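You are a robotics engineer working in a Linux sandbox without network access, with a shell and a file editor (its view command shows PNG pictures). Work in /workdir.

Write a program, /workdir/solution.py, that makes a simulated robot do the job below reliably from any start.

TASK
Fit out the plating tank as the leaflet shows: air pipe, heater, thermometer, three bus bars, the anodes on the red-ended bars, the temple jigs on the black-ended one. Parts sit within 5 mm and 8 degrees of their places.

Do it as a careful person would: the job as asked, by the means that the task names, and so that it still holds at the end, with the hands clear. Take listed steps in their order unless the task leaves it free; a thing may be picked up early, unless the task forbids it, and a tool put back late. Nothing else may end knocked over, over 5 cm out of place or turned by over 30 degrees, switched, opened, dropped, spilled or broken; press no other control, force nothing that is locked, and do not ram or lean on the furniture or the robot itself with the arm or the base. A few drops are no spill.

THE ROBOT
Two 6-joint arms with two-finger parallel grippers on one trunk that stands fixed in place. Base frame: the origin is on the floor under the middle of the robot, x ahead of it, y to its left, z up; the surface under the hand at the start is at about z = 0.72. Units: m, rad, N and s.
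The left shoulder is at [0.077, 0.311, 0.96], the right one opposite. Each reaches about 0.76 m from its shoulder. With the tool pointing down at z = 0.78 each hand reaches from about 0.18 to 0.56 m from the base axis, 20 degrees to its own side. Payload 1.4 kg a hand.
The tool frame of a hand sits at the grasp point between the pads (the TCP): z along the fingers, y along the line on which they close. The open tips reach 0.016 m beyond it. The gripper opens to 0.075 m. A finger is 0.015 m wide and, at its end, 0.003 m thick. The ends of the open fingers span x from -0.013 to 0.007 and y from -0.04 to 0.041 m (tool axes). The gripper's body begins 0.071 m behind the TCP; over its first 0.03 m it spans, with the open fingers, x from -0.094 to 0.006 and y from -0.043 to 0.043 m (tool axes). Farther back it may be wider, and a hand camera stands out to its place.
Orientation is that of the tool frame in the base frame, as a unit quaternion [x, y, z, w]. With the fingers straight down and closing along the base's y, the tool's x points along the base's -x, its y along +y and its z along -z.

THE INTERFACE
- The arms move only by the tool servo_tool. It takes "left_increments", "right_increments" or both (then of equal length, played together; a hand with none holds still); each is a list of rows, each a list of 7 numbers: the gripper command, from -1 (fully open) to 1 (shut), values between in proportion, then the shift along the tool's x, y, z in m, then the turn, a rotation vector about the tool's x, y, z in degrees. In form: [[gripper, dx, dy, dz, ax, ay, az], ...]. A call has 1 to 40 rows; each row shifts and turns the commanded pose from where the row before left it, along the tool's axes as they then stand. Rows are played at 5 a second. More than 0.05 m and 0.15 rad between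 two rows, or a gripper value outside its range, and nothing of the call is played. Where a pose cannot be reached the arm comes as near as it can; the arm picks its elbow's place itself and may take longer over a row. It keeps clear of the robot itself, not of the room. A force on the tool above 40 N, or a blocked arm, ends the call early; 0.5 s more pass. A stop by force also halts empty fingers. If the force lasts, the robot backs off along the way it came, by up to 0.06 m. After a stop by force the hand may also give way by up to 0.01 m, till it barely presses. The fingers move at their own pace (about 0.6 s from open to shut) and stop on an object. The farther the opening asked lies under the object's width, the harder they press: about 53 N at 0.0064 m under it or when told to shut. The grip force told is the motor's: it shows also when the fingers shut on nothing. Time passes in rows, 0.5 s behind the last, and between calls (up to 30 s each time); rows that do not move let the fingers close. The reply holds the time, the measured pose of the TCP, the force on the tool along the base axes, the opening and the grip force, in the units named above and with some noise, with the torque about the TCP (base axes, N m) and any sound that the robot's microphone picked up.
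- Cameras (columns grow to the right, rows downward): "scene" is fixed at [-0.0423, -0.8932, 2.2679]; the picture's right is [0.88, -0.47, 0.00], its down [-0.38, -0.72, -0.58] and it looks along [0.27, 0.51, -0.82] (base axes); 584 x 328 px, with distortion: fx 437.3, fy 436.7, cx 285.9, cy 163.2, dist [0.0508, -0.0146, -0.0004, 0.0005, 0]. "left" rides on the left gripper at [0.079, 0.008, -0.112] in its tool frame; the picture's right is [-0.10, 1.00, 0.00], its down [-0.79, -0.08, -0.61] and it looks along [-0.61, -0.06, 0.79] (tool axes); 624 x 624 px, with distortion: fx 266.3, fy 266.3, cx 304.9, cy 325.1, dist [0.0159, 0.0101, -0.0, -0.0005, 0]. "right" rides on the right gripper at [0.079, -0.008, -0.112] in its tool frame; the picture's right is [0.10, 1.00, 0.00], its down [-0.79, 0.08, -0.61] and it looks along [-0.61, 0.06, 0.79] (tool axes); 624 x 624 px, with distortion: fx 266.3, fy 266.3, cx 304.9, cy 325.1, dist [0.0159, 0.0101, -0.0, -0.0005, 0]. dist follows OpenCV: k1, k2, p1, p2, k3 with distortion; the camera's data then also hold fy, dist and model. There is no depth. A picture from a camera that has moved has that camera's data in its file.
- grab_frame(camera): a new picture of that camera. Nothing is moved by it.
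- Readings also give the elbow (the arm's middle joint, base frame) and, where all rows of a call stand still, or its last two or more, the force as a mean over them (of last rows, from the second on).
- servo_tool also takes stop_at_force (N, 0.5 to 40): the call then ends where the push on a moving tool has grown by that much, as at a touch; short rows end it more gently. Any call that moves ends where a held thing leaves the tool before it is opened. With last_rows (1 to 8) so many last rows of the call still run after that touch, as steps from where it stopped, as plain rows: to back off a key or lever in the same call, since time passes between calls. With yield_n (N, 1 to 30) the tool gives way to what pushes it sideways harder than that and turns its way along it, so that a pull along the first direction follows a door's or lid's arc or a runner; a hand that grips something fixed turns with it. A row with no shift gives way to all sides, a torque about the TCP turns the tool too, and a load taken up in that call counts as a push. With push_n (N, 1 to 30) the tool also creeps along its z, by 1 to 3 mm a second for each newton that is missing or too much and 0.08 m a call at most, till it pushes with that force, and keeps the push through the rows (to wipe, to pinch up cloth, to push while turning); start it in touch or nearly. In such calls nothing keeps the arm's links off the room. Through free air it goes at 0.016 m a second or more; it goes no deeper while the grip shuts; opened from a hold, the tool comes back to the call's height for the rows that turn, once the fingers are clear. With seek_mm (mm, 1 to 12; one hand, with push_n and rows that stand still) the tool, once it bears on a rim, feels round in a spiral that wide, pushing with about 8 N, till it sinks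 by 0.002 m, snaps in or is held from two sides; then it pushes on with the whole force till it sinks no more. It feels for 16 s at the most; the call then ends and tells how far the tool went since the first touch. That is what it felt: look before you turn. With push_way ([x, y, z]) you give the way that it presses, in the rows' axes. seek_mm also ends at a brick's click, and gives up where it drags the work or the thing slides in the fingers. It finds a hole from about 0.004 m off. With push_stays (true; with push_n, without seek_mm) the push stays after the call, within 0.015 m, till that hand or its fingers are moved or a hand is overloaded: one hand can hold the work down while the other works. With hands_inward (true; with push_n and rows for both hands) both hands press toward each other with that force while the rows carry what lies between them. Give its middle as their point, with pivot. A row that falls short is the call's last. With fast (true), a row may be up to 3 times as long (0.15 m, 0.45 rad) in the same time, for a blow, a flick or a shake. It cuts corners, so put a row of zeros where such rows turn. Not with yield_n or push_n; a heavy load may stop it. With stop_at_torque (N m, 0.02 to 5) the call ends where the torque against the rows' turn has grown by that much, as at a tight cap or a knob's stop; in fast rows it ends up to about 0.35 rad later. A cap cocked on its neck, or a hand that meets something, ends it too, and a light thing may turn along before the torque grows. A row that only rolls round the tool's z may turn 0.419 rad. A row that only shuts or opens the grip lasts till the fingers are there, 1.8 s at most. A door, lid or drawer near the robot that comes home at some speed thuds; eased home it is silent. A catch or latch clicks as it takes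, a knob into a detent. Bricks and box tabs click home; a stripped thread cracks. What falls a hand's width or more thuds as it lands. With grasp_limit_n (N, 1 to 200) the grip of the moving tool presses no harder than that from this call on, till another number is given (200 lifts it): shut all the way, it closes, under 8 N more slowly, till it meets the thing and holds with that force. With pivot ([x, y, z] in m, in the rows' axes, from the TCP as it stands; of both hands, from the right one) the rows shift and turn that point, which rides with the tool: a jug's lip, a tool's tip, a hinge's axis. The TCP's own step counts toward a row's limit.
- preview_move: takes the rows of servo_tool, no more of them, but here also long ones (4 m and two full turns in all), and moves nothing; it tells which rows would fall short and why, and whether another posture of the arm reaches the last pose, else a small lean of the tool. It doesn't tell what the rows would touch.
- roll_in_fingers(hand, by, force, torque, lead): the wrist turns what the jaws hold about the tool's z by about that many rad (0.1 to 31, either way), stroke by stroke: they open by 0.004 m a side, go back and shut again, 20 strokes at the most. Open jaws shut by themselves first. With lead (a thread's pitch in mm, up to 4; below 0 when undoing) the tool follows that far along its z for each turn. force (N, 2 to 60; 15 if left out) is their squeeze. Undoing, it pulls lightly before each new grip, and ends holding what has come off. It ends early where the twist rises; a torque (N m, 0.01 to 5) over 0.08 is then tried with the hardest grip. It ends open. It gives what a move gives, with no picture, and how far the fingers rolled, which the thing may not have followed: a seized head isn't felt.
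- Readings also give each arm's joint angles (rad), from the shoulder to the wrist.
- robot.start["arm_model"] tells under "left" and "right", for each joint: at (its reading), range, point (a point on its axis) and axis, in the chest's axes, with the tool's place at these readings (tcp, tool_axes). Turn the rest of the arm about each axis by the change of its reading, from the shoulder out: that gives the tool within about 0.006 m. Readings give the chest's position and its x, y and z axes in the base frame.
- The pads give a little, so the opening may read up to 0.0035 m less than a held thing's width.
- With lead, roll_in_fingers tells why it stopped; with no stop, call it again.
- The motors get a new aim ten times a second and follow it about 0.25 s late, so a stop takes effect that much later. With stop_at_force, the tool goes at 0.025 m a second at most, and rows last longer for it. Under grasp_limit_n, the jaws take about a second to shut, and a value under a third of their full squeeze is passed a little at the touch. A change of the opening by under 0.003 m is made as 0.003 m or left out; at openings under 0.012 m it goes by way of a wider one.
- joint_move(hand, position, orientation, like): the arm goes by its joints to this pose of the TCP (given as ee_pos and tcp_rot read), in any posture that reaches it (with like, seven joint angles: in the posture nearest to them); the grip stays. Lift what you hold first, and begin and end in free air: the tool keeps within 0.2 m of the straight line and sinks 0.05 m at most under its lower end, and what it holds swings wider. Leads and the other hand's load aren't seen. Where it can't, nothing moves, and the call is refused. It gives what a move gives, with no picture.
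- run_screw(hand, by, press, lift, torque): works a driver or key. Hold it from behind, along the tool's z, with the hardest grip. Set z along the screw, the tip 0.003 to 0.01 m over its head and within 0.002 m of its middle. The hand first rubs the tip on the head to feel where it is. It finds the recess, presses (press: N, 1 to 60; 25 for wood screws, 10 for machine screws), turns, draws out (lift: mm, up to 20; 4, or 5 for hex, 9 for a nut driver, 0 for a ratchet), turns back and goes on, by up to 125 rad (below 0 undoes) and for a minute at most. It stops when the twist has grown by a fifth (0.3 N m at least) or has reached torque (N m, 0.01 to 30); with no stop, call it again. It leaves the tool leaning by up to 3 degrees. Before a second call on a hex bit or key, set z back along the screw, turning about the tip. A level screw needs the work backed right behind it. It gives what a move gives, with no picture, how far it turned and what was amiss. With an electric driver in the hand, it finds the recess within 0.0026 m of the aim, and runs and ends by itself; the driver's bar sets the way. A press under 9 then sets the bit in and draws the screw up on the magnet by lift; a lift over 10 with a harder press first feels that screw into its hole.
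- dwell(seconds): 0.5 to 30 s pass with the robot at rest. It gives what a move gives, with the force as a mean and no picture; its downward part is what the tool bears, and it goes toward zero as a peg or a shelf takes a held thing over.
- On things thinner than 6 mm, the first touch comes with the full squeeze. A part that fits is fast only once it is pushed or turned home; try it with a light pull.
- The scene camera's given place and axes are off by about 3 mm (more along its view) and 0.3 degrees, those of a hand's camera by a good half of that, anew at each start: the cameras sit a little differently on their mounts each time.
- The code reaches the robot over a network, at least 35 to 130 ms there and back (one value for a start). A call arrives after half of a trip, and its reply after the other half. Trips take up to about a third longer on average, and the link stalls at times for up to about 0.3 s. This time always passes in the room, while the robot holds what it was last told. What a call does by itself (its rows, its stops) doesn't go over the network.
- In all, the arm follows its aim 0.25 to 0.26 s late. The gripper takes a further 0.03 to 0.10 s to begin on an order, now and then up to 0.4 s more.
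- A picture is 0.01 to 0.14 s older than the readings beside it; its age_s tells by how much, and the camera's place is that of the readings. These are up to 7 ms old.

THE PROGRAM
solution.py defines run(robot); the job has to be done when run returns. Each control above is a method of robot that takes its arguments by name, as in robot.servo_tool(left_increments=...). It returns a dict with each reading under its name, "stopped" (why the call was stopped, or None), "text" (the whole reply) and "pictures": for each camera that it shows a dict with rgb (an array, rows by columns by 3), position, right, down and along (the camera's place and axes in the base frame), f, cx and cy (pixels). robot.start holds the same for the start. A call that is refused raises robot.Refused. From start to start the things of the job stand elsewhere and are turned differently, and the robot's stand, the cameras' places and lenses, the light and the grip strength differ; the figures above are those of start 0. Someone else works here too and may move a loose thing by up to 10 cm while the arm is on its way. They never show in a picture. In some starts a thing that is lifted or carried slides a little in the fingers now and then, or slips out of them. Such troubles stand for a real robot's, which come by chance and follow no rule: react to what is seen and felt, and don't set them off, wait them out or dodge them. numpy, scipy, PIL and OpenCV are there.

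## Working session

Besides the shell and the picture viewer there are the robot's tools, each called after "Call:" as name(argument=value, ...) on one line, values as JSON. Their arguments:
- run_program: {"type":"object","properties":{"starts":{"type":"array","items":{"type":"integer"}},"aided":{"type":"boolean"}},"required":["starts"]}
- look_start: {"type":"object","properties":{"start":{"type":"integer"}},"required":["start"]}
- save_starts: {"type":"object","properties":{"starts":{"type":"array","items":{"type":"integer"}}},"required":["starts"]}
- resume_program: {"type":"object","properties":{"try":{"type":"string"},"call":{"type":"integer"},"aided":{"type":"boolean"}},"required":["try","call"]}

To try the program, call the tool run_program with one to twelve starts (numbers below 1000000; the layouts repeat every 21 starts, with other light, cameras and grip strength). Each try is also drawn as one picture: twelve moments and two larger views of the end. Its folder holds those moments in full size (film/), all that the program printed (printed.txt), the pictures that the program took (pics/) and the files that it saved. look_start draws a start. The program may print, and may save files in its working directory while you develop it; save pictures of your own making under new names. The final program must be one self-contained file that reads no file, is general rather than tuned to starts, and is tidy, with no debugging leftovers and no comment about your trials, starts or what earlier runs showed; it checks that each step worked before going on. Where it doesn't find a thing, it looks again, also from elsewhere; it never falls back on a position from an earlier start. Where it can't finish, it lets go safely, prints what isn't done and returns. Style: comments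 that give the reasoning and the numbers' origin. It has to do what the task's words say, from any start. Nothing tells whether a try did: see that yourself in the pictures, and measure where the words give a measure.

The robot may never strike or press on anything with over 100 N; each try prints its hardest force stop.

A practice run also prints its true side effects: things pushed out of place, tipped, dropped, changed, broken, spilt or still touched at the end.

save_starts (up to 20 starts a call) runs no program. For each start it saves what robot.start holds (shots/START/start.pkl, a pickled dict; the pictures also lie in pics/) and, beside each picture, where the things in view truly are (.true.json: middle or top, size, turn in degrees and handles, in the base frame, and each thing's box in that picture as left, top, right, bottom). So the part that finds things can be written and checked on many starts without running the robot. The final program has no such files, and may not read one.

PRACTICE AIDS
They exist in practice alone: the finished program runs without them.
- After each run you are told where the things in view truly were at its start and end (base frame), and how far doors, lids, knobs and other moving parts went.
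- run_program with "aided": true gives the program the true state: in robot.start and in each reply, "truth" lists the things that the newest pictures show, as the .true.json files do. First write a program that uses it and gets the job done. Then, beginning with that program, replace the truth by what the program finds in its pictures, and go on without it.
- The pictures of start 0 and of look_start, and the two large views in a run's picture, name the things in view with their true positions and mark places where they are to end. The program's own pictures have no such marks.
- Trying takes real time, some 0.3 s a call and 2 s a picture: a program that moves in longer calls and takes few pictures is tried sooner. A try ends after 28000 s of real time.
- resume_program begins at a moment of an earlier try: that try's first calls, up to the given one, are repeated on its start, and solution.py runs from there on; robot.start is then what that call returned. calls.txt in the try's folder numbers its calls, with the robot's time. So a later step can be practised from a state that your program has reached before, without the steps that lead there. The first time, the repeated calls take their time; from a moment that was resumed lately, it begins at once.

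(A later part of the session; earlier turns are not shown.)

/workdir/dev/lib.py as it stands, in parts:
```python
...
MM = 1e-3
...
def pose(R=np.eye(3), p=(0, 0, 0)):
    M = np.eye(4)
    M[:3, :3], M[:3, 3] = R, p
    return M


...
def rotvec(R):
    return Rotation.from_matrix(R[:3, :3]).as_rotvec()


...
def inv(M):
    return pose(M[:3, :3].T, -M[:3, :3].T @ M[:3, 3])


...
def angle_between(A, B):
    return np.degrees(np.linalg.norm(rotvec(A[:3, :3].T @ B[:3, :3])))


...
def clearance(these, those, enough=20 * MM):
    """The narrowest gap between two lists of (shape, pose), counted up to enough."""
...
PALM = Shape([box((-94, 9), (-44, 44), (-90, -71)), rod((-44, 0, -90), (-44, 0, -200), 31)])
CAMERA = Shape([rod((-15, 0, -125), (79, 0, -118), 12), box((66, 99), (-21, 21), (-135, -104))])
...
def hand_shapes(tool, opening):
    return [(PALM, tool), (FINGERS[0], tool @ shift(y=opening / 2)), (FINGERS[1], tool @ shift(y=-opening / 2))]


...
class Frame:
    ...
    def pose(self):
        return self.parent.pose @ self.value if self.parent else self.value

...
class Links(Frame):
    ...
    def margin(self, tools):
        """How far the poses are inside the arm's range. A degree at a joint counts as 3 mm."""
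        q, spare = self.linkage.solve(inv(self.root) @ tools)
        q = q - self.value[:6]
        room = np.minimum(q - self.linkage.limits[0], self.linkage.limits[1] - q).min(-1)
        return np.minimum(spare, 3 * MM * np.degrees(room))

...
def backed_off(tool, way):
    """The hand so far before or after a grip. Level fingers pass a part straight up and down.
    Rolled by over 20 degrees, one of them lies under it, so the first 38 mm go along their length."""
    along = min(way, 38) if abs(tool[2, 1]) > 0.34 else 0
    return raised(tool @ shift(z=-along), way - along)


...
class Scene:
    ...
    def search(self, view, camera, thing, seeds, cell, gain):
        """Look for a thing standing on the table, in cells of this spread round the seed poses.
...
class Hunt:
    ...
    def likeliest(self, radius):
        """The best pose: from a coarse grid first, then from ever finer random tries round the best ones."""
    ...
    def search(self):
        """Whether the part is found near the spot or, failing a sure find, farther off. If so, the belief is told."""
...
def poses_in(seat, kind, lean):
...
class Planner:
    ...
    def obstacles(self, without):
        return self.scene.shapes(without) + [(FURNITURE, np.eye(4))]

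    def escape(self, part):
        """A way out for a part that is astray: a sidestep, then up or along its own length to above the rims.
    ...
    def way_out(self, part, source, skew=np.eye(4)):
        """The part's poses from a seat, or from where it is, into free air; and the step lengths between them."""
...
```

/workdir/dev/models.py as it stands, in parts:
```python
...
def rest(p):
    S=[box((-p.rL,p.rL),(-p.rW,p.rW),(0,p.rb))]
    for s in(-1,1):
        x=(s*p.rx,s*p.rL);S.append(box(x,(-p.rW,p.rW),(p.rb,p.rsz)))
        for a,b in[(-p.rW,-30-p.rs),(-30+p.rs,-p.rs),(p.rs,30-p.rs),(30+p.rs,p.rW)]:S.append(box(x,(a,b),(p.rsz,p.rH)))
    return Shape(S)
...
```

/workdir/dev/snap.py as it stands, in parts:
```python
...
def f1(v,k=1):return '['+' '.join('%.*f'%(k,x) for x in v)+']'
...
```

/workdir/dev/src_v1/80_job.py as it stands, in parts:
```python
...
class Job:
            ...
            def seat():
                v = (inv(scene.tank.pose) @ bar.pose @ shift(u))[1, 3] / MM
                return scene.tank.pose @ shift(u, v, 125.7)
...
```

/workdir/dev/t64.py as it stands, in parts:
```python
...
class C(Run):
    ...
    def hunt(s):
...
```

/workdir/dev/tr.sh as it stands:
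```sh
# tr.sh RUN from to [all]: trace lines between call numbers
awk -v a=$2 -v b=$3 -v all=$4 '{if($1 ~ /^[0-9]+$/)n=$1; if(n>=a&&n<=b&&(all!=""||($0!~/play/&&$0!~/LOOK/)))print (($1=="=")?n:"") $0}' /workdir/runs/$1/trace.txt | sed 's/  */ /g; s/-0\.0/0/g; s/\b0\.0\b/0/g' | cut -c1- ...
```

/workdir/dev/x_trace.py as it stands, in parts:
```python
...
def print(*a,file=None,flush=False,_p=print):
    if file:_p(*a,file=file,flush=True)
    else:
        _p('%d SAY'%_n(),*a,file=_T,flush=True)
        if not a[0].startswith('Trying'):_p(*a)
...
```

Call:
run_program(starts=[42,45,52,57,97,60], aided=true)

```text
start 42: the program ran to its end; ended at 1267 s after 876 calls; force stops 0; side effects: none; picture: runs/033_start42/film.png
truly, at the start (base frame, m): plating tank middle [0.54, -0.045, 0.779], turned -92.0 degrees; air pipe middle [0.418, -0.337, 0.797], turned -85.0 degrees; rod heater middle [0.391, 0.276, 0.799], turned -73.0 degrees; stem thermometer middle [0.406, 0.228, 0.795], turned -73.0 degrees; red-ended bus bar middle [0.362, -0.046, 0.74], turned -88.0 degrees; black-ended bus bar middle [0.332, -0.047, 0.74], turned -88.0 degrees; red-ended bus bar middle [0.392, -0.045, 0.74], turned -88.0 degrees; nickel anode middle [0.501, 0.244, 0.805], turned -89.0 degrees; nickel anode middle [0.502, 0.17, 0.805], turned -89.0 degrees; nickel anode middle [0.571, 0.245, 0.805], turned -89.0 degrees; nickel anode middle [0.572, 0.171, 0.805], turned -89.0 degrees; temple jig middle [0.54, -0.376, 0.805], turned -62.0 degrees; temple jig middle [0.602, -0.343, 0.805], turned -62.0 degrees; heater holder middle [0.399, 0.252, 0.772], turned -73.0 degrees; bar rest middle [0.362, -0.046, 0.729], turned -88.0 degrees; anode stand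 middle [0.536, 0.208, 0.78], turned -89.0 degrees
truly, at the end (base frame, m): plating tank middle [0.54, -0.045, 0.779], turned -92.0 degrees; air pipe middle [0.54, -0.029, 0.805], turned -93.0 degrees; rod heater middle [0.571, 0.064, 0.813], turned -92.0 degrees; stem thermometer middle [0.563, -0.157, 0.809], turned -92.0 degrees; red-ended bus bar middle [0.492, -0.042, 0.838], turned -92.0 degrees; black-ended bus bar middle [0.54, -0.047, 0.838], turned -92.0 degrees; red-ended bus bar middle [0.588, -0.048, 0.838], turned -92.0 degrees; nickel anode middle [0.501, 0.244, 0.805], turned -89.0 degrees; nickel anode middle [0.502, 0.17, 0.805], turned -89.0 degrees; nickel anode middle [0.571, 0.245, 0.805], turned -89.0 degrees; nickel anode middle [0.572, 0.171, 0.805], turned -89.0 degrees; temple jig middle [0.54, -0.376, 0.805], turned -62.0 degrees; temple jig middle [0.602, -0.343, 0.805], turned -62.0 degrees; heater holder middle [0.399, 0.252, 0.772], turned -73.0 degrees; jig stand middle [0.571, -0.359, 0.78], turned -62.0 degrees; anode stand middle [0.536, 0.208, 0.78], turned -89.0 degrees
Not done: far right anode, far left anode, near right anode, near left anode, right jig, left jig.
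worst 363.0 mm; moved plati 0/0, heate 0/0, anode 0/0; calls 876

start 45: the program ran to its end; ended at 1957 s after 926 calls; force stops 0; side effects: none; picture: runs/033_start45/film.png
truly, at the start (base frame, m): plating tank middle [0.543, -0.065, 0.779], turned -96.0 degrees; air pipe middle [0.363, -0.406, 0.797], turned -94.0 degrees; rod heater middle [0.397, 0.26, 0.799], turned -78.0 degrees; stem thermometer middle [0.408, 0.211, 0.795], turned -78.0 degrees; red-ended bus bar middle [0.383, -0.074, 0.74], turned -90.0 degrees; black-ended bus bar middle [0.353, -0.074, 0.74], turned -90.0 degrees; red-ended bus bar middle [0.413, -0.074, 0.74], turned -90.0 degrees; nickel anode middle [0.553, 0.256, 0.805], turned -126.0 degrees; nickel anode middle [0.509, 0.196, 0.805], turned -126.0 degrees; nickel anode middle [0.61, 0.215, 0.805], turned -126.0 degrees; nickel anode middle [0.566, 0.155, 0.805], turned -126.0 degrees; temple jig middle [0.485, -0.297, 0.805], turned -94.0 degrees; temple jig middle [0.555, -0.302, 0.805], turned -94.0 degrees; bar rest middle [0.383, -0.074, 0.729], turned -90.0 degrees; heater holder middle [0.402, 0.235, 0.772], turned -78.0 degrees; jig stand middle [0.521, -0.3, 0.78], turned -94.0 degrees
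truly, at the end (base frame, m): plating tank middle [0.543, -0.065, 0.779], turned -96.0 degrees; air pipe middle [0.544, -0.048, 0.805], turned -96.0 degrees; rod heater middle [0.581, 0.043, 0.813], turned -96.0 degrees; stem thermometer middle [0.558, -0.177, 0.809], turned -96.0 degrees; red-ended bus bar middle [0.385, -0.078, 0.741], turned -89.0 degrees; black-ended bus bar middle [0.543, -0.063, 0.838], turned -96.0 degrees; red-ended bus bar middle [0.59, -0.069, 0.838], turned -96.0 degrees; nickel anode middle [0.509, 0.196, 0.805], turned -126.0 degrees; nickel anode middle [0.61, 0.215, 0.805], turned -126.0 degrees; nickel anode middle [0.566, 0.155, 0.805], turned -126.0 degrees; temple jig middle [0.476, -0.315, 0.805], turned -95.0 degrees; temple jig middle [0.546, -0.321, 0.805], turned -96.0 degrees; heater holder middle [0.402, 0.235, 0.772], turned -78.0 degrees; jig stand middle [0.511, -0.318, 0.78], turned -95.0 degrees; anode stand middle [0.559, 0.206, 0.78], turned -126.0 degrees
Not done: near red bar, far right anode, far left anode, near right anode, near left anode, right jig, left jig.
worst 315.8 mm; moved plati 0/0, heate 0/0, jig s 21/-1; calls 926

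start 52: the program ran to its end; ended at 1683 s after 1115 calls; force stops 0; side effects: none; picture: runs/033_start52/film.png
truly, at the start (base frame, m): plating tank middle [0.567, -0.101, 0.779], turned -95.0 degrees; air pipe middle [0.387, -0.423, 0.797], turned -92.0 degrees; rod heater middle [0.407, 0.191, 0.799], turned -86.0 degrees; stem thermometer middle [0.41, 0.142, 0.795], turned -86.0 degrees; red-ended bus bar middle [0.363, -0.074, 0.74], turned -92.0 degrees; black-ended bus bar middle [0.333, -0.073, 0.74], turned -92.0 degrees; red-ended bus bar middle [0.393, -0.075, 0.74], turned -92.0 degrees; nickel anode middle [0.494, 0.223, 0.805], turned -88.0 degrees; nickel anode middle [0.497, 0.149, 0.805], turned -88.0 degrees; nickel anode middle [0.564, 0.226, 0.805], turned -88.0 degrees; nickel anode middle [0.567, 0.152, 0.805], turned -88.0 degrees; temple jig middle [0.532, -0.386, 0.805], turned -72.0 degrees; temple jig middle [0.598, -0.365, 0.805], turned -72.0 degrees; bar rest middle [0.363, -0.074, 0.729], turned -92.0 degrees; heater holder middle [0.408, 0.166, 0.772], turned -86.0 degrees; jig stand middle [0.565, -0.376, 0.78], turned -72.0 degrees
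truly, at the end (base frame, m): plating tank middle [0.567, -0.101, 0.779], turned -95.0 degrees; air pipe middle [0.566, -0.084, 0.805], turned -95.0 degrees; rod heater middle [0.603, 0.006, 0.813], turned -95.0 degrees; stem thermometer middle [0.584, -0.214, 0.809], turned -95.0 degrees; red-ended bus bar middle [0.369, -0.069, 0.741], turned -96.0 degrees; black-ended bus bar middle [0.566, -0.101, 0.838], turned -95.0 degrees; red-ended bus bar middle [0.614, -0.106, 0.838], turned -95.0 degrees; nickel anode middle [0.494, 0.223, 0.805], turned -88.0 degrees; nickel anode middle [0.497, 0.149, 0.805], turned -88.0 degrees; nickel anode middle [0.564, 0.226, 0.805], turned -88.0 degrees; nickel anode middle [0.567, 0.152, 0.805], turned -88.0 degrees; temple jig middle [0.532, -0.386, 0.805], turned -72.0 degrees; temple jig middle [0.598, -0.365, 0.805], turned -72.0 degrees; jig stand middle [0.565, -0.376, 0.78], turned -72.0 degrees; heater holder middle [0.408, 0.166, 0.772], turned -86.0 degrees; anode stand middle [0.53, 0.187, 0.78], turned -88.0 degrees
Not done: near red bar, far right anode, far left anode, near right anode, near left anode, right jig, left jig.
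worst 324.9 mm; moved plati 0/0, jig s 0/0, heate 0/0; calls 1115

start 57: the program ran to its end; ended at 1493 s after 914 calls; force stops 0; side effects: none; picture: runs/033_start57/film.png
truly, at the start (base frame, m): plating tank middle [0.551, -0.09, 0.779], turned -99.0 degrees; air pipe middle [0.382, -0.385, 0.797], turned -82.0 degrees; rod heater middle [0.429, 0.209, 0.799], turned -93.0 degrees; stem thermometer middle [0.426, 0.159, 0.795], turned -93.0 degrees; red-ended bus bar middle [0.378, -0.064, 0.74], turned -93.0 degrees; black-ended bus bar middle [0.348, -0.062, 0.74], turned -93.0 degrees; red-ended bus bar middle [0.408, -0.066, 0.74], turned -93.0 degrees; nickel anode middle [0.529, 0.211, 0.805], turned -69.0 degrees; nickel anode middle [0.555, 0.141, 0.805], turned -69.0 degrees; nickel anode middle [0.595, 0.235, 0.805], turned -69.0 degrees; nickel anode middle [0.621, 0.166, 0.805], turned -69.0 degrees; temple jig middle [0.491, -0.346, 0.805], turned -82.0 degrees; temple jig middle [0.561, -0.337, 0.805], turned -82.0 degrees; bar rest middle [0.378, -0.064, 0.729], turned -93.0 degrees; jig stand middle [0.526, -0.341, 0.78], turned -82.0 degrees; heater holder middle [0.427, 0.184, 0.772], turned -93.0 degrees
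truly, at the end (base frame, m): plating tank middle [0.551, -0.09, 0.779], turned -99.0 degrees; air pipe middle [0.553, -0.074, 0.805], turned -100.0 degrees; rod heater middle [0.596, 0.014, 0.813], turned -100.0 degrees; stem thermometer middle [0.558, -0.204, 0.809], turned -101.0 degrees; red-ended bus bar middle [0.504, -0.081, 0.838], turned -99.0 degrees; black-ended bus bar middle [0.552, -0.089, 0.838], turned -99.0 degrees; red-ended bus bar middle [0.599, -0.098, 0.838], turned -99.0 degrees; nickel anode middle [0.529, 0.211, 0.805], turned -69.0 degrees; nickel anode middle [0.555, 0.141, 0.805], turned -69.0 degrees; nickel anode middle [0.595, 0.235, 0.805], turned -69.0 degrees; nickel anode middle [0.621, 0.166, 0.805], turned -69.0 degrees; temple jig middle [0.491, -0.346, 0.805], turned -82.0 degrees; temple jig middle [0.561, -0.337, 0.805], turned -82.0 degrees; jig stand middle [0.526, -0.341, 0.78], turned -82.0 degrees; heater holder middle [0.427, 0.184, 0.772], turned -93.0 degrees; anode stand middle [0.575, 0.188, 0.78], turned -69.0 degrees
Not done: far right anode, far left anode, near right anode, near left anode, right jig, left jig.
worst 306.3 mm; moved plati 0/0, jig s 0/0, heate 0/0; calls 914

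start 97: the program ran to its end; ended at 2123 s after 1030 calls; force stops 0; side effects: none; picture: runs/033_start97/film.png
truly, at the start (base frame, m): plating tank middle [0.539, -0.075, 0.779], turned -93.0 degrees; air pipe middle [0.385, -0.382, 0.797], turned -82.0 degrees; rod heater middle [0.349, 0.229, 0.799], turned -87.0 degrees; stem thermometer middle [0.352, 0.179, 0.795], turned -87.0 degrees; red-ended bus bar middle [0.373, -0.037, 0.74], turned -95.0 degrees; black-ended bus bar middle [0.343, -0.034, 0.74], turned -95.0 degrees; red-ended bus bar middle [0.403, -0.039, 0.74], turned -95.0 degrees; nickel anode middle [0.502, 0.25, 0.805], turned -69.0 degrees; nickel anode middle [0.529, 0.181, 0.805], turned -69.0 degrees; nickel anode middle [0.567, 0.276, 0.805], turned -69.0 degrees; nickel anode middle [0.594, 0.207, 0.805], turned -69.0 degrees; temple jig middle [0.504, -0.309, 0.805], turned -88.0 degrees; temple jig middle [0.574, -0.308, 0.805], turned -88.0 degrees; heater holder middle [0.351, 0.204, 0.772], turned -87.0 degrees; bar rest middle [0.373, -0.037, 0.729], turned -95.0 degrees; anode stand middle [0.548, 0.228, 0.78], turned -69.0 degrees
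truly, at the end (base frame, m): plating tank middle [0.539, -0.075, 0.779], turned -93.0 degrees; air pipe middle [0.539, -0.059, 0.805], turned -93.0 degrees; rod heater middle [0.571, 0.034, 0.813], turned -96.0 degrees; stem thermometer middle [0.561, -0.188, 0.809], turned -94.0 degrees; red-ended bus bar middle [0.399, -0.039, 0.735], turned -82.0 degrees; black-ended bus bar middle [0.549, -0.072, 0.847], turned -94.0 degrees; red-ended bus bar middle [0.588, -0.077, 0.838], turned -93.0 degrees; nickel anode middle [0.502, 0.25, 0.805], turned -69.0 degrees; nickel anode middle [0.529, 0.181, 0.805], turned -69.0 degrees; nickel anode middle [0.567, 0.276, 0.805], turned -69.0 degrees; nickel anode middle [0.594, 0.207, 0.805], turned -69.0 degrees; temple jig middle [0.492, -0.327, 0.805], turned -89.0 degrees; temple jig middle [0.562, -0.325, 0.805], turned -89.0 degrees; heater holder middle [0.351, 0.204, 0.772], turned -87.0 degrees; jig stand middle [0.527, -0.326, 0.78], turned -89.0 degrees; anode stand middle [0.548, 0.228, 0.78], turned -69.0 degrees
Not done: black bar, near red bar, far right anode, far left anode, near right anode, near left anode, right jig, left jig.
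worst 313.2 mm; moved plati 0/0, heate 0/0, anode 0/0; calls 1030

start 60: the program ran to its end; ended at 2210 s after 1137 calls; force stops 0; side effects: none; picture: runs/033_start60/film.png
truly, at the start (base frame, m): plating tank middle [0.572, -0.093, 0.779], turned -88.0 degrees; air pipe middle [0.397, -0.337, 0.797], turned -82.0 degrees; rod heater middle [0.37, 0.254, 0.799], turned -59.0 degrees; stem thermometer middle [0.395, 0.211, 0.795], turned -59.0 degrees; red-ended bus bar middle [0.4, -0.044, 0.74], turned -94.0 degrees; black-ended bus bar middle [0.37, -0.042, 0.74], turned -94.0 degrees; red-ended bus bar middle [0.43, -0.046, 0.74], turned -94.0 degrees; nickel anode middle [0.553, 0.274, 0.805], turned -115.0 degrees; nickel anode middle [0.521, 0.207, 0.805], turned -115.0 degrees; nickel anode middle [0.616, 0.245, 0.805], turned -115.0 degrees; nickel anode middle [0.585, 0.178, 0.805], turned -115.0 degrees; temple jig middle [0.498, -0.366, 0.805], turned -101.0 degrees; temple jig middle [0.566, -0.379, 0.805], turned -101.0 degrees; bar rest middle [0.4, -0.044, 0.729], turned -94.0 degrees; heater holder middle [0.383, 0.233, 0.772], turned -59.0 degrees; jig stand middle [0.532, -0.373, 0.78], turned -101.0 degrees
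truly, at the end (base frame, m): plating tank middle [0.572, -0.093, 0.779], turned -88.0 degrees; air pipe middle [0.571, -0.078, 0.805], turned -88.0 degrees; rod heater middle [0.595, 0.019, 0.813], turned -89.0 degrees; stem thermometer middle [0.602, -0.203, 0.809], turned -89.0 degrees; red-ended bus bar middle [0.402, -0.048, 0.741], turned -94.0 degrees; black-ended bus bar middle [0.573, -0.092, 0.838], turned -88.0 degrees; red-ended bus bar middle [0.621, -0.091, 0.838], turned -88.0 degrees; nickel anode middle [0.616, 0.245, 0.805], turned -115.0 degrees; nickel anode middle [0.585, 0.178, 0.805], turned -115.0 degrees; temple jig middle [0.498, -0.366, 0.805], turned -101.0 degrees; temple jig middle [0.566, -0.379, 0.805], turned -101.0 degrees; jig stand middle [0.532, -0.373, 0.78], turned -101.0 degrees; anode stand middle [0.569, 0.226, 0.78], turned -115.0 degrees
Not done: near red bar, far right anode, far left anode, near right anode, near left anode, right jig, left jig.
worst 340.8 mm; moved plati 0/0, heate 0/0, jig s 0/0; calls 1137
```

```bash
cd /workdir; for s in 42 45 52 57 97 60; do echo "== $s"; grep -E "SAY|FELL|GONE|PICK.*bus" runs/033_start$s/trace.txt | cut -c1-210; done
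```

```text
== 42
279 PICK bus bar right az 180 tilt 31 lean 16 w 5.8 skew 0
310 SAY Trying again: the right arm was stopped on its way.
346 FELL bus bar n309 row 0/38 from[3 -4 42] -> [2 6 -0] yaw 0 tilt 66 z 0.740 found err [2 0 -0] tilt 77
346 PICK bus bar right az 90 tilt 70 lean -4 w 16.5 skew 0
393 SAY Trying again: the right arm was stopped on its way.
415 SAY Trying again: the bus bar has slid in the fingers.
462 PICK bus bar right az 180 tilt 31 lean 6 w 5.8 skew 0
496 SAY Trying again: the right arm was stopped on its way.
529 FELL bus bar n495 row 1/40 from[2 -4 44] -> [3 4 -0] yaw 0 tilt 64 z 0.740 found err [1 1 -0] tilt 72
529 PICK bus bar right az 90 tilt 70 lean -12 w 16.5 skew 0
576 SAY Trying again: the right arm was stopped on its way.
623 SAY Trying again: the bus bar is held up on its way in.
669 PICK bus bar right az 180 tilt 25 lean 0 w 5.8 skew 0
699 SAY Trying again: the right arm was stopped on its way.
731 FELL bus bar n698 row 2/38 from[2 -2 44] -> [-1 1 -0] yaw 0 tilt 0 z 0.740 found err [1 1 -0] tilt 1
731 PICK bus bar right az 180 tilt 25 lean 0 w 5.8 skew 0
762 SAY Trying again: the right arm was stopped on its way.
795 FELL bus bar n761 row 1/38 from[3 -2 44] -> [0 1 -0] yaw 0 tilt 0 z 0.740 found err [1 1 -0] tilt 0
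795 PICK bus bar right az 180 tilt 25 lean 0 w 5.8 skew 0
875 SAY Not done: far right anode, far left anode, near right anode, near left anode, right jig, left jig.
876 SAY worst 363.0 mm; moved plati 0/0, heate 0/0, anode 0/0; calls 876
== 45
309 PICK bus bar right az 180 tilt 25 lean 20 w 5.8 skew 6
342 SAY Trying again: the right arm was stopped on its way.
374 FELL bus bar n341 row 2/40 from[3 -9 42] -> [1 4 -0] yaw 0 tilt 61 z 0.740 found err [0 1 0] tilt 70
374 PICK bus bar right az 105 tilt 80 lean -16 w 16.2 skew 0
420 SAY Trying again: the right arm was stopped on its way.
470 PICK bus bar right az 180 tilt 31 lean 6 w 5.8 skew 0
503 SAY Trying again: the right arm was stopped on its way.
536 FELL bus bar n502 row 1/40 from[3 -4 43] -> [4 3 -0] yaw 0 tilt 59 z 0.740 found err [0 1 1] tilt 64
536 PICK bus bar right az 90 tilt 70 lean -14 w 16.5 skew 0
585 SAY Trying again: the right arm was stopped on its way.
632 PICK bus bar right az 180 tilt 25 lean 0 w 5.8 skew 0
665 SAY Trying again: the right arm was stopped on its way.
699 FELL bus bar n664 row 0/36 from[2 -3 44] -> [3 4 1] yaw 1 tilt 90 z 0.741 found err [-0 0 0] tilt 83
699 SAY Trying again: no hand reaches with the bus bar.
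721 SAY Trying again: no hand reaches with the bus bar.
744 SAY Trying again: no hand reaches with the bus bar.
766 SAY Trying again: no hand reaches with the bus bar.
789 SAY Trying again: no hand reaches with the bus bar.
811 SAY Trying again: no hand reaches with the bus bar.
834 SAY Trying again: no hand reaches with the bus bar.
856 SAY Trying again: no hand reaches with the bus bar.
879 SAY Trying again: no hand reaches with the bus bar.
901 SAY Trying again: no hand reaches with the bus bar.
924 SAY Trying again: no hand reaches with the bus bar.
924 GONE near red bar: the bus bar would not go into its place
925 SAY Not done: near red bar, far right anode, far left anode, near right anode, near left anode, right jig, left jig.
926 SAY worst 315.8 mm; moved plati 0/0, heate 0/0, jig s 21/-1; calls 926
== 52
271 PICK bus bar right az 180 tilt 28 lean 18 w 5.8 skew 0
300 SAY Trying again: the right arm was stopped on its way.
336 FELL bus bar n299 row 0/40 from[1 -4 45] -> [0 5 -0] yaw 0 tilt 64 z 0.740 found err [2 0 0] tilt 73
336 PICK bus bar right az 106 tilt 71 lean -10 w 16.5 skew 0
383 SAY Trying again: the right arm was stopped on its way.
430 PICK bus bar right az 180 tilt 31 lean 8 w 5.8 skew 0
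463 SAY Trying again: the right arm was stopped on its way.
496 FELL bus bar n462 row 2/40 from[3 -4 43] -> [1 2 -0] yaw 0 tilt 0 z 0.740 found err [1 0 -1] tilt 1
496 PICK bus bar right az 180 tilt 25 lean 10 w 5.8 skew 0
528 SAY Trying again: the right arm was stopped on its way.
563 FELL bus bar n527 row 0/40 from[2 -3 45] -> [5 5 -0] yaw 0 tilt 60 z 0.740 found err [1 0 -0] tilt 68
563 PICK bus bar right az 90 tilt 70 lean -14 w 16.5 skew 0
653 SAY Trying again: the bus bar has slid in the fingers.
698 PICK bus bar right az 180 tilt 25 lean 0 w 5.8 skew 0
730 SAY Trying again: the right arm was stopped on its way.
764 FELL bus bar n729 row 1/40 from[2 -3 44] -> [1 4 -0] yaw 0 tilt 62 z 0.740 found err [1 -0 1] tilt 68
764 PICK bus bar right az 180 tilt 52 lean 0 w 5.8 skew 45
785 SAY Trying again: the bus bar is not where it was.
819 PICK bus bar right az 180 tilt 25 lean 0 w 5.8 skew 0
839 SAY Trying again: something is in the fingers' way.
853 PICK bus bar right az 180 tilt 30 lean 0 w 5.8 skew 0
873 SAY Trying again: something is in the fingers' way.
886 PICK bus bar right az 180 tilt 30 lean 0 w 5.8 skew 0
907 SAY Trying again: something is in the fingers' way.
920 PICK bus bar right az 180 tilt 30 lean 0 w 5.8 skew 0
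940 SAY Trying again: something is in the fingers' way.
954 PICK bus bar right az 180 tilt 20 lean 2 w 5.8 skew 0
974 SAY Trying again: something is in the fingers' way.
988 PICK bus bar right az 180 tilt 30 lean 0 w 5.8 skew 0
1008 SAY Trying again: something is in the fingers' way.
1022 PICK bus bar right az 180 tilt 20 lean 2 w 5.8 skew 0
1042 SAY Trying again: something is in the fingers' way.
1055 PICK bus bar right az 180 tilt 30 lean 0 w 5.8 skew 0
1058 SAY Trying again: the bus bar has been moved.
1058 PICK bus bar right az 180 tilt 49 lean 0 w 5.8 skew 0
1064 SAY Trying again: the bus bar has been moved.
1079 PICK bus bar right az 180 tilt 20 lean 2 w 5.8 skew 0
1099 SAY Trying again: something is in the fingers' way.
1113 GONE near red bar: the bus bar would not go into its place
1114 SAY Not done: near red bar, far right anode, far left anode, near right anode, near left anode, right jig, left jig.
1115 SAY worst 324.9 mm; moved plati 0/0, jig s 0/0, heate 0/0; calls 1115
== 57
278 PICK bus bar right az 180 tilt 28 lean 18 w 5.8 skew 0
310 SAY Trying again: the right arm was stopped on its way.
344 FELL bus bar n309 row 0/35 from[2 -2 45] -> [1 2 -0] yaw 0 tilt 0 z 0.740 found err [1 1 -0] tilt 1
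344 PICK bus bar right az 180 tilt 25 lean 20 w 5.8 skew 0
375 SAY Trying again: the right arm was stopped on its way.
408 FELL bus bar n374 row 1/34 from[3 -2 45] -> [2 2 -0] yaw 0 tilt 0 z 0.740 found err [1 0 -0] tilt 1
408 PICK bus bar right az 180 tilt 25 lean 20 w 5.8 skew 0
487 PICK bus bar right az 180 tilt 31 lean 6 w 5.8 skew 0
521 SAY Trying again: the right arm was stopped on its way.
556 FELL bus bar n520 row 0/40 from[0 -2 44] -> [-1 1 -0] yaw -1 tilt 0 z 0.740 found err [1 1 -0] tilt 0
556 PICK bus bar right az 180 tilt 28 lean 6 w 5.8 skew 0
591 SAY Trying again: the right arm was stopped on its way.
624 FELL bus bar n590 row 1/40 from[2 -3 45] -> [0 1 -0] yaw 0 tilt 0 z 0.740 found err [1 0 -0] tilt 0
624 PICK bus bar right az 180 tilt 28 lean 6 w 5.8 skew 0
703 PICK bus bar right az 180 tilt 25 lean 0 w 5.8 skew 0
737 SAY Trying again: the right arm was stopped on its way.
768 FELL bus bar n736 row 2/36 from[2 -3 44] -> [-3 1 -0] yaw 0 tilt 0 z 0.740 found err [1 0 0] tilt 0
768 PICK bus bar right az 180 tilt 25 lean 0 w 5.8 skew 0
802 SAY Trying again: the right arm was stopped on its way.
835 FELL bus bar n801 row 1/36 from[-1 -2 44] -> [-2 -1 -0] yaw 0 tilt 0 z 0.740 found err [1 1 -0] tilt 1
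835 PICK bus bar right az 180 tilt 25 lean 0 w 5.8 skew 0
913 SAY Not done: far right anode, far left anode, near right anode, near left anode, right jig, left jig.
914 SAY worst 306.3 mm; moved plati 0/0, jig s 0/0, heate 0/0; calls 914
== 97
311 PICK bus bar right az 180 tilt 31 lean 14 w 5.8 skew 0
341 SAY Trying again: the right arm was stopped on its way.
373 FELL bus bar n340 row 2/37 from[2 -2 42] -> [-1 1 -0] yaw 0 tilt 0 z 0.740 found err [1 0 0] tilt 1
373 PICK bus bar right az 180 tilt 31 lean 14 w 5.8 skew 0
406 SAY Trying again: the right arm was stopped on its way.
442 FELL bus bar n405 row 0/36 from[2 -0 43] -> [1 1 -0] yaw 0 tilt 0 z 0.740 found err [1 1 -0] tilt 0
442 PICK bus bar right az 180 tilt 31 lean 14 w 5.8 skew 0
522 PICK bus bar right az 180 tilt 28 lean 4 w 5.8 skew 0
554 SAY Trying again: the right arm was stopped on its way.
590 FELL bus bar n553 row 0/40 from[3 -4 44] -> [2 3 -0] yaw 0 tilt 59 z 0.740 found err [0 1 0] tilt 65
590 PICK bus bar right az 90 tilt 70 lean -14 w 16.5 skew 0
635 SAY Trying again: the bus bar has slid in the fingers.
638 SAY Trying again: the right arm was stopped on its way.
642 SAY Trying again: the bus bar has slid in the fingers.
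652 SAY Trying again: the bus bar has slid in the fingers.
655 SAY Trying again: the bus bar has slid in the fingers.
655 GONE black bar: the bus bar cannot be set down as it is held
681 PICK bus bar right az 180 tilt 25 lean 0 w 5.8 skew 0
710 SAY Trying again: the right arm was stopped on its way.
745 FELL bus bar n709 row 0/33 from[2 -2 44] -> [2 14 3] yaw 10 tilt 2 z 0.743 found err [0 1 0] tilt 2
745 PICK bus bar right az 180 tilt 20 lean 0 w 5.8 skew 0
793 SAY Trying again: the right arm was stopped on its way.
821 FELL bus bar n792 row 2/15 from[3 15 123] -> [-3 28 -5] yaw 14 tilt 91 z 0.735 found err [0 1 -0] tilt 81
821 SAY Trying again: no hand reaches with the bus bar.
843 SAY Trying again: no hand reaches with the bus bar.
867 SAY Trying again: no hand reaches with the bus bar.
889 SAY Trying again: no hand reaches with the bus bar.
913 SAY Trying again: no hand reaches with the bus bar.
935 SAY Trying again: no hand reaches with the bus bar.
959 SAY Trying again: no hand reaches with the bus bar.
981 SAY Trying again: no hand reaches with the bus bar.
1005 SAY Trying again: no hand reaches with the bus bar.
1027 SAY Trying again: no hand reaches with the bus bar.
1027 GONE near red bar: the bus bar would not go into its place
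1029 SAY Not done: black bar, near red bar, far right anode, far left anode, near right anode, near left anode, right jig, left jig.
1030 SAY worst 313.2 mm; moved plati 0/0, heate 0/0, anode 0/0; calls 1030
== 60
268 PICK bus bar right az 180 tilt 31 lean 22 w 5.8 skew 0
299 SAY Trying again: the right arm was stopped on its way.
334 FELL bus bar n298 row 0/33 from[4 -0 43] -> [3 -0 -0] yaw 0 tilt 0 z 0.740 found err [0 1 -0] tilt 1
334 PICK bus bar right az 180 tilt 25 lean 24 w 5.8 skew 0
365 SAY Trying again: the right arm was stopped on its way.
398 FELL bus bar n364 row 1/31 from[6 -1 43] -> [4 1 -0] yaw 0 tilt 0 z 0.740 found err [1 1 0] tilt 0
398 PICK bus bar right az 180 tilt 31 lean 22 w 5.8 skew 0
473 PICK bus bar right az 180 tilt 28 lean 12 w 5.8 skew 0
507 SAY Trying again: the right arm was stopped on its way.
541 FELL bus bar n506 row 1/39 from[4 -1 44] -> [2 0 -0] yaw 0 tilt 0 z 0.740 found err [1 -0 -1] tilt 0
541 PICK bus bar right az 180 tilt 25 lean 12 w 5.8 skew 0
576 SAY Trying again: the right arm was stopped on its way.
610 FELL bus bar n575 row 1/40 from[4 -3 44] -> [9 6 -0] yaw 1 tilt 37 z 0.740 found err [1 1 0] tilt 32
610 PICK bus bar right az 180 tilt 25 lean 0 w 5.8 skew 30
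715 PICK bus bar right az 180 tilt 28 lean 12 w 5.8 skew 0
792 PICK bus bar right az 180 tilt 25 lean 2 w 5.8 skew 0
825 SAY Trying again: the right arm was stopped on its way.
859 FELL bus bar n824 row 1/35 from[2 -2 42] -> [2 0 -0] yaw 0 tilt 0 z 0.740 found err [0 0 0] tilt 1
859 PICK bus bar right az 180 tilt 25 lean 2 w 5.8 skew 0
893 SAY Trying again: the right arm was stopped on its way.
928 FELL bus bar n892 row 0/31 from[3 2 44] -> [2 2 1] yaw 0 tilt 90 z 0.741 found err [0 1 1] tilt 82
928 SAY Trying again: no hand reaches with the bus bar.
950 SAY Trying again: no hand reaches with the bus bar.
974 SAY Trying again: no hand reaches with the bus bar.
996 SAY Trying again: no hand reaches with the bus bar.
1020 SAY Trying again: no hand reaches with the bus bar.
1042 SAY Trying again: no hand reaches with the bus bar.
1066 SAY Trying again: no hand reaches with the bus bar.
1088 SAY Trying again: no hand reaches with the bus bar.
1112 SAY Trying again: no hand reaches with the bus bar.
1134 SAY Trying again: no hand reaches with the bus bar.
1134 GONE near red bar: the bus bar would not go into its place
1136 SAY Not done: near red bar, far right anode, far left anode, near right anode, near left anode, right jig, left jig.
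1137 SAY worst 340.8 mm; moved plati 0/0, heate 0/0, jig s 0/0; calls 1137
```

```bash
cd /workdir && cat dev/t63.py; export OMP_NUM_THREADS=1; python3 dev/t63.py 033_start45 033_start52 033_start60 033_start97 033_start42 2>&1 | tail -5; ls hunts | grep 033 | tr '\n' ' '; du -sh hunts runs
```

```text
# caches the hunts of a run: python3 dev/t63.py RUN...
import sys;sys.path.insert(0,'/workdir/dev')
from t45 import *
import os,gc
os.makedirs('/workdir/hunts',exist_ok=True)
for name in sys.argv[1:]:
    R=Run(name)
    for n,idx,looks,fell in hunts(name):
        if not looks or not fell:continue
        rec=[];T=[]
        for k in looks:
            j,arm=R.at(k);part=j.belief.frames[idx]
            if j.scene.pipe.home is None:j.scene.pipe.home=Seat(j.scene.table,0,0,0,on_table(.1,-.4,-90))
            j.scene.anchor(j.view,arm.camera,(None,None));T+=R.truth(k)
            F=j.belief.frames;ix=lambda f:None if f is None else F.index(f)
            rec.append((R.calls[k-1][2]['pictures'][arm.side],dict(n=k,side=arm.side,cov=j.belief.cov,frames=[(ix(f.parent),f.value,getattr(f,'lost',None)) for f in F],
              bars=[(b.shape is RED_BAR)+2*(b.shape is BLACK_BAR) for b in j.scene.bars],arms=[(x.links.q,x.opening,ix(x.held)) for x in j.arms])))
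        known=[apply(t.pose,t.shape.centre) for t in j.scene.things if t.located and t.name==part.name and t is not part]
        T=[t for t in T if part.name in t['name'] and 'stand' not in t['name'] and 'holder' not in t['name'] and all(np.linalg.norm(k-t['centre'])>.0035 for k in known)]
        pickle.dump(dict(start={k:v for k,v in R.start.items() if k!='pictures'}|{'pictures':{s:{k:v for k,v in p.items() if k!='rgb'} for s,p in R.start['pictures'].items()}},idx=idx,rec=rec,T=T,fell=fell),open('/workdir/hunts/%s_%04d.pkl'%(name,n),'wb'))
    del R;gc.collect()
033_start42_0323.pkl 033_start42_0507.pkl 033_start42_0709.pkl 033_start42_0773.pkl 033_start45_0352.pkl 033_start45_0514.pkl 033_start45_0677.pkl 033_start52_0313.pkl 033_start52_0473.pkl 033_start52_0540.pkl 033_start52_0741.pkl 033_start60_0311.pkl 033_start60_0375.pkl 033_start60_0518.pkl 033_start60_0587.pkl 033_start60_0836.pkl 033_start60_0905.pkl 033_start97_0350.pkl 033_start97_0419.pkl 033_start97_0567.pkl 033_start97_0722.pkl 033_start97_0798.pkl 413M	hunts
22G	runs
```

```bash
cd /workdir && bash dev/tr.sh 033_start52 764 840; bash dev/tr.sh 033_start97 590 660
```

```text
764 FELL bus bar n729 row 1/40 from[2 -3 44] -> [1 4 -0] yaw 0 tilt 62 z 0.740 found err [1 -0 1] tilt 68
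764 PICK bus bar right az 180 tilt 52 lean 0 w 5.8 skew 45
768 = bus bar 0.83 grip[30.2 -149.0 78.2][43.2 -0.2 -0.3] true[0.8 -0.8 0.2] tilt 62
771 = bus bar 0.71 grip[30.5 -16.3 14.9][43.4 0.2 -0.1] true[0.8 -1.3 0.5] tilt 62
781 = bus bar 0.11 UNSEEN grip[1.0 4.2 0.3][-18.3 -0.2 -0.8] true[8.6 -3.2 19.9] tilt 91
785 SAY Trying again: the bus bar is not where it was.
800 FIND bar rest
819 PICK bus bar right az 180 tilt 25 lean 0 w 5.8 skew 0
822 = bus bar 0.64 grip[1.1 -5.8 185.6][3.4 1.1 3.0] true[12.0 -0.1 3.1] tilt 90
825 = bus bar 0.37 grip[1.2 -7.1 35.7][-0.1 0.2 0] true[12.0 -0.1 3.1] tilt 90
835 = bus bar 0.52 grip[0.7 -1.4 23.1][0.1 0.7 -1.0] true[13.2 -1.4 8.2] tilt 90
839 SAY Trying again: something is in the fingers' way.
590 FELL bus bar n553 row 0/40 from[3 -4 44] -> [2 3 -0] yaw 0 tilt 59 z 0.740 found err [0 1 0] tilt 65
590 PICK bus bar right az 90 tilt 70 lean -14 w 16.5 skew 0
594 = bus bar 0.71 grip[-2.7 -168.9 76.0][1.1 -0.1 0] true[0.2 1.2 1.2] tilt 59
597 = bus bar 0.85 grip[-0.2 -34.6 15.9][-2.2 -0.2 -0.1] true[0.2 1.2 0.1] tilt 59
607 = bus bar 0.85 grip[0.5 1.3 -0.5][0 -0.1 0.6] true[0.2 1.3 -0.2] tilt 59
611 = bus bar 0.87 grip[1.0 1.5 -0.6][-1.4 -0.1 0.4] true[0.4 1.1 -0.1] tilt 57
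635 = bus bar 0.85 grip[1.0 1.2 -0.8][-7.4 -0.2 0] true[0.9 0.5 -1.5] tilt 52
635 SAY Trying again: the bus bar has slid in the fingers.
637 PUT bus bar tank u 0 v 0 lean -12
637 DROP bus bar n637 row 0/31 from[3 2 131]
638 SAY Trying again: the right arm was stopped on its way.
638 PUT bus bar tank u 0 v 0 lean -12
642 = bus bar 0.55 seat[-1.2 0.1 54.0][-13.6 -0.4 0.3] sd[0.4 0.6 0.5] grip[1.3 1.8 -6.8][-7.5 -0.3 0.2] true[-1.5 0.1 -6.0] tilt 49
642 SAY Trying again: the bus bar has slid in the fingers.
642 PUT bus bar tank u 0 v 0 lean -14
645 = bus bar 0.54 seat[1.1 0.6 51.6][-15.6 0.5 0.9] sd[0.3 0.6 0.4] grip[1.6 1.7 -6.6][-7.3 -0.7 -0.6] true[-1.8 -0.5 -5.7] tilt 47
652 = bus bar 0.49 seat[1.6 2.9 43.5][-13.7 3.3 4.1] sd[0.3 0.7 0.5] grip[2.1 1.4 -6.4][-8.2 -3.2 -5.3] true[-1.0 -0.7 -5.7] tilt 48
652 SAY Trying again: the bus bar has slid in the fingers.
652 PUT bus bar tank u 0 v 0 lean -18
655 = bus bar 0.55 seat[-0.9 -0.9 51.8][-19.8 5.2 6.1] sd[0.3 0.9 0.6] grip[3.0 1.0 -6.0][-7.8 -6.8 -11.9] true[-2.3 -1.4 -6.0] tilt 43
655 SAY Trying again: the bus bar has slid in the fingers.
655 GONE black bar: the bus bar cannot be set down as it is held
```

```bash
cd /workdir && cat > dev/t65.py <<'E'
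# why no plan: python3 dev/t65.py HUNT
import sys;sys.path.insert(0,'/workdir/dev')
from t64 import *
for name in sys.argv[1:]:
    c=C(glob.glob('/workdir/hunts/*%s*'%name)[0]);j,step,h=c.hunt();p=step.part
    M=h.likeliest(.1);h.likeliest=lambda r:M;h.search()
    print(name,'pose',f1(p.pose[:3,3]/MM,0),'in rest',f1((inv(j.scene.rest.pose)@p.pose)[:3,3]/MM,0),f1(np.degrees(rotvec(inv(j.scene.rest.pose)@p.pose)),0),'free',j.planner.escape(p)[1],'seat',f1(step.seat.pose[:3,3]/MM,0))
    P=j.planner;kind=p.kind;obst=P.obstacles([p])
    for k,H in enumerate(kind.odd_holds):
        if H.width<10:continue
        way=P.way_out(p,p,H.skew)[0]
        for arm in j.arms:
            ms=arm.links.margin(np.array(way)[:,None]@H.grips).min(0)
            out=[]
            for i,g in enumerate(H.grips):
                if ms[i]<6*MM:continue
                src=min(min(3*clearance(hand_shapes(backed_off(way[0]@g,w),H.opening)[1:],obst,4*MM),clearance([(PALM,backed_off(way[0]@g,w)),(CAMERA,backed_off(way[0]@g,w))],obst,12*MM)) for w in (0,30,60,100))
                best=[]
                for lean in kind.leans:
                    T=np.array(poses_in(step.seat,kind,lean))@g
                    m=arm.links.margin(T).min()
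                    gs=min(3*clearance(hand_shapes(T[-1],H.width+16)[1:],obst,4*MM),clearance([(PALM,T[-1]),(CAMERA,T[-1])],obst,12*MM))
                    best.append((min(m-6*MM,gs),lean,m,gs))
                b=max(best);out.append('g%d src %.0f dst L%d m%.0f g%.0f'%(i,src/MM,b[1],b[2]/MM,b[3]/MM))
            print(' k',k,'w %.1f'%H.width,'skew',round(angle_between(H.skew,np.eye(4))),arm.side,out)
E
export OMP_NUM_THREADS=1; python3 dev/t65.py 033_start45_0677 033_start60_0905 2>&1 | cut -c1-420
```

```text
033_start45_0677 pose [385 -78 740] in rest [3 3 20] [-86 -0 1] free True seat [495 -60 838]
 k 7 w 16.5 skew 0 left ['g6 src -7 dst L-28 m139 g-9', 'g7 src -7 dst L-28 m141 g-6', 'g8 src -4 dst L-28 m143 g-5']
 k 7 w 16.5 skew 0 right ['g0 src -5 dst L-26 m-3 g-10', 'g1 src -4 dst L-26 m-4 g-8', 'g2 src -4 dst L-24 m-3 g-8', 'g9 src -6 dst L-28 m108 g-7', 'g12 src -7 dst L-10 m154 g-6', 'g13 src -7 dst L-28 m155 g-5', 'g14 src 1 dst L-28 m156 g-3', 'g15 src -7 dst L-28 m164 g-9', 'g16 src -7 dst L-28 m164 g-7', 'g17 src -1 dst L-28 m163 g-5']
 k 8 w 16.5 skew 180 left []
 k 8 w 16.5 skew 180 right []
 k 9 w 16.2 skew 0 left ['g3 src -7 dst L-28 m134 g-10', 'g4 src 1 dst L-16 m150 g-10', 'g5 src 9 dst L-18 m161 g-7', 'g6 src -7 dst L-8 m75 g-11', 'g7 src 1 dst L-28 m164 g-10', 'g8 src 11 dst L-18 m123 g-9']
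 k 9 w 16.2 skew 0 right ['g0 src -7 dst L-16 m21 g-9', 'g1 src 5 dst L6 m-0 g-8', 'g2 src 6 dst L4 m12 g-8', 'g9 src -7 dst L-16 m132 g-9', 'g10 src 5 dst L6 m45 g-8', 'g11 src 12 dst L4 m59 g-8', 'g12 src -7 dst L-28 m166 g-10', 'g13 src 1 dst L-16 m142 g-10', 'g14 src 12 dst L-18 m151 g-7', 'g15 src -7 dst L-8 m61 g-11', 'g16 src 1 dst L-28 m149 g-10', 'g17 src 11 dst L-18 m113 g-9']
 k 10 w 16.2 skew 180 left []
 k 10 w 16.2 skew 180 right []
 k 11 w 15.4 skew 0 left ['g3 src -7 dst L-28 m157 g-10', 'g4 src 3 dst L-26 m151 g-5', 'g5 src 12 dst L-28 m161 g-8', 'g6 src -6 dst L-14 m56 g-10', 'g7 src 3 dst L-2 m-1 g-10', 'g8 src 12 dst L-22 m93 g-10']
 k 11 w 15.4 skew 0 right ['g9 src -5 dst L-28 m136 g-8', 'g10 src 7 dst L-12 m103 g-9', 'g11 src 12 dst L-28 m135 g-10', 'g12 src -7 dst L-28 m150 g-10', 'g13 src 3 dst L-26 m142 g-5', 'g14 src 12 dst L-28 m151 g-8', 'g15 src -7 dst L-14 m41 g-10', 'g16 src 3 dst L-6 m-1 g-10', 'g17 src 12 dst L-22 m81 g-10']
 k 12 w 15.4 skew 180 left []
 k 12 w 15.4 skew 180 right []
033_start60_0905 pose [402 -48 741] in rest [2 -2 21] [-86 1 -1] free True seat [524 -95 838]
 k 7 w 16.5 skew 0 left ['g6 src -6 dst L-28 m84 g-9', 'g7 src -6 dst L-28 m87 g-6', 'g8 src 4 dst L-28 m89 g-5']
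 k 7 w 16.5 skew 0 right ['g12 src -7 dst L-10 m127 g-6', 'g13 src -5 dst L-28 m143 g-5', 'g14 src 5 dst L-28 m143 g-3', 'g15 src -6 dst L-28 m131 g-9', 'g16 src -6 dst L-28 m131 g-7', 'g17 src 4 dst L-28 m131 g-5']
 k 8 w 16.5 skew 180 left []
 k 8 w 16.5 skew 180 right []
 k 9 w 16.2 skew 0 left ['g3 src -6 dst L-28 m69 g-10', 'g4 src 3 dst L-16 m97 g-10', 'g5 src 12 dst L-18 m96 g-7', 'g6 src -7 dst L22 m-1 g-11', 'g7 src 3 dst L-28 m111 g-10', 'g8 src 12 dst L-18 m135 g-9']
 k 9 w 16.2 skew 0 right ['g9 src -5 dst L-16 m136 g-9', 'g10 src 7 dst L6 m10 g-8', 'g11 src 12 dst L4 m20 g-8', 'g12 src -6 dst L-28 m135 g-10', 'g13 src 3 dst L-16 m112 g-10', 'g14 src 12 dst L-18 m124 g-7', 'g15 src -7 dst L-8 m46 g-11', 'g16 src 3 dst L-28 m124 g-10', 'g17 src 12 dst L-18 m101 g-9']
 k 10 w 16.2 skew 180 left []
 k 10 w 16.2 skew 180 right []
 k 11 w 15.4 skew 0 left ['g0 src -3 dst L-28 m41 g-8', 'g1 src 9 dst L4 m56 g-9', 'g2 src 12 dst L12 m25 g-9', 'g3 src -6 dst L-28 m90 g-10', 'g4 src 5 dst L-26 m97 g-5', 'g5 src 12 dst L-28 m95 g-8', 'g6 src -6 dst L-14 m101 g-10', 'g7 src 4 dst L-2 m47 g-10', 'g8 src 12 dst L-22 m135 g-10']
 k 11 w 15.4 skew 0 right ['g9 src -3 dst L-28 m138 g-8', 'g10 src 9 dst L-12 m59 g-9', 'g11 src 12 dst L-28 m140 g-10', 'g12 src -6 dst L-28 m125 g-10', 'g13 src 5 dst L-26 m113 g-5', 'g14 src 12 dst L-28 m125 g-8', 'g15 src -6 dst L-14 m25 g-10', 'g16 src 4 dst L-22 m68 g-10', 'g17 src 12 dst L-22 m67 g-10']
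 k 12 w 15.4 skew 180 left []
 k 12 w 15.4 skew 180 right []
```

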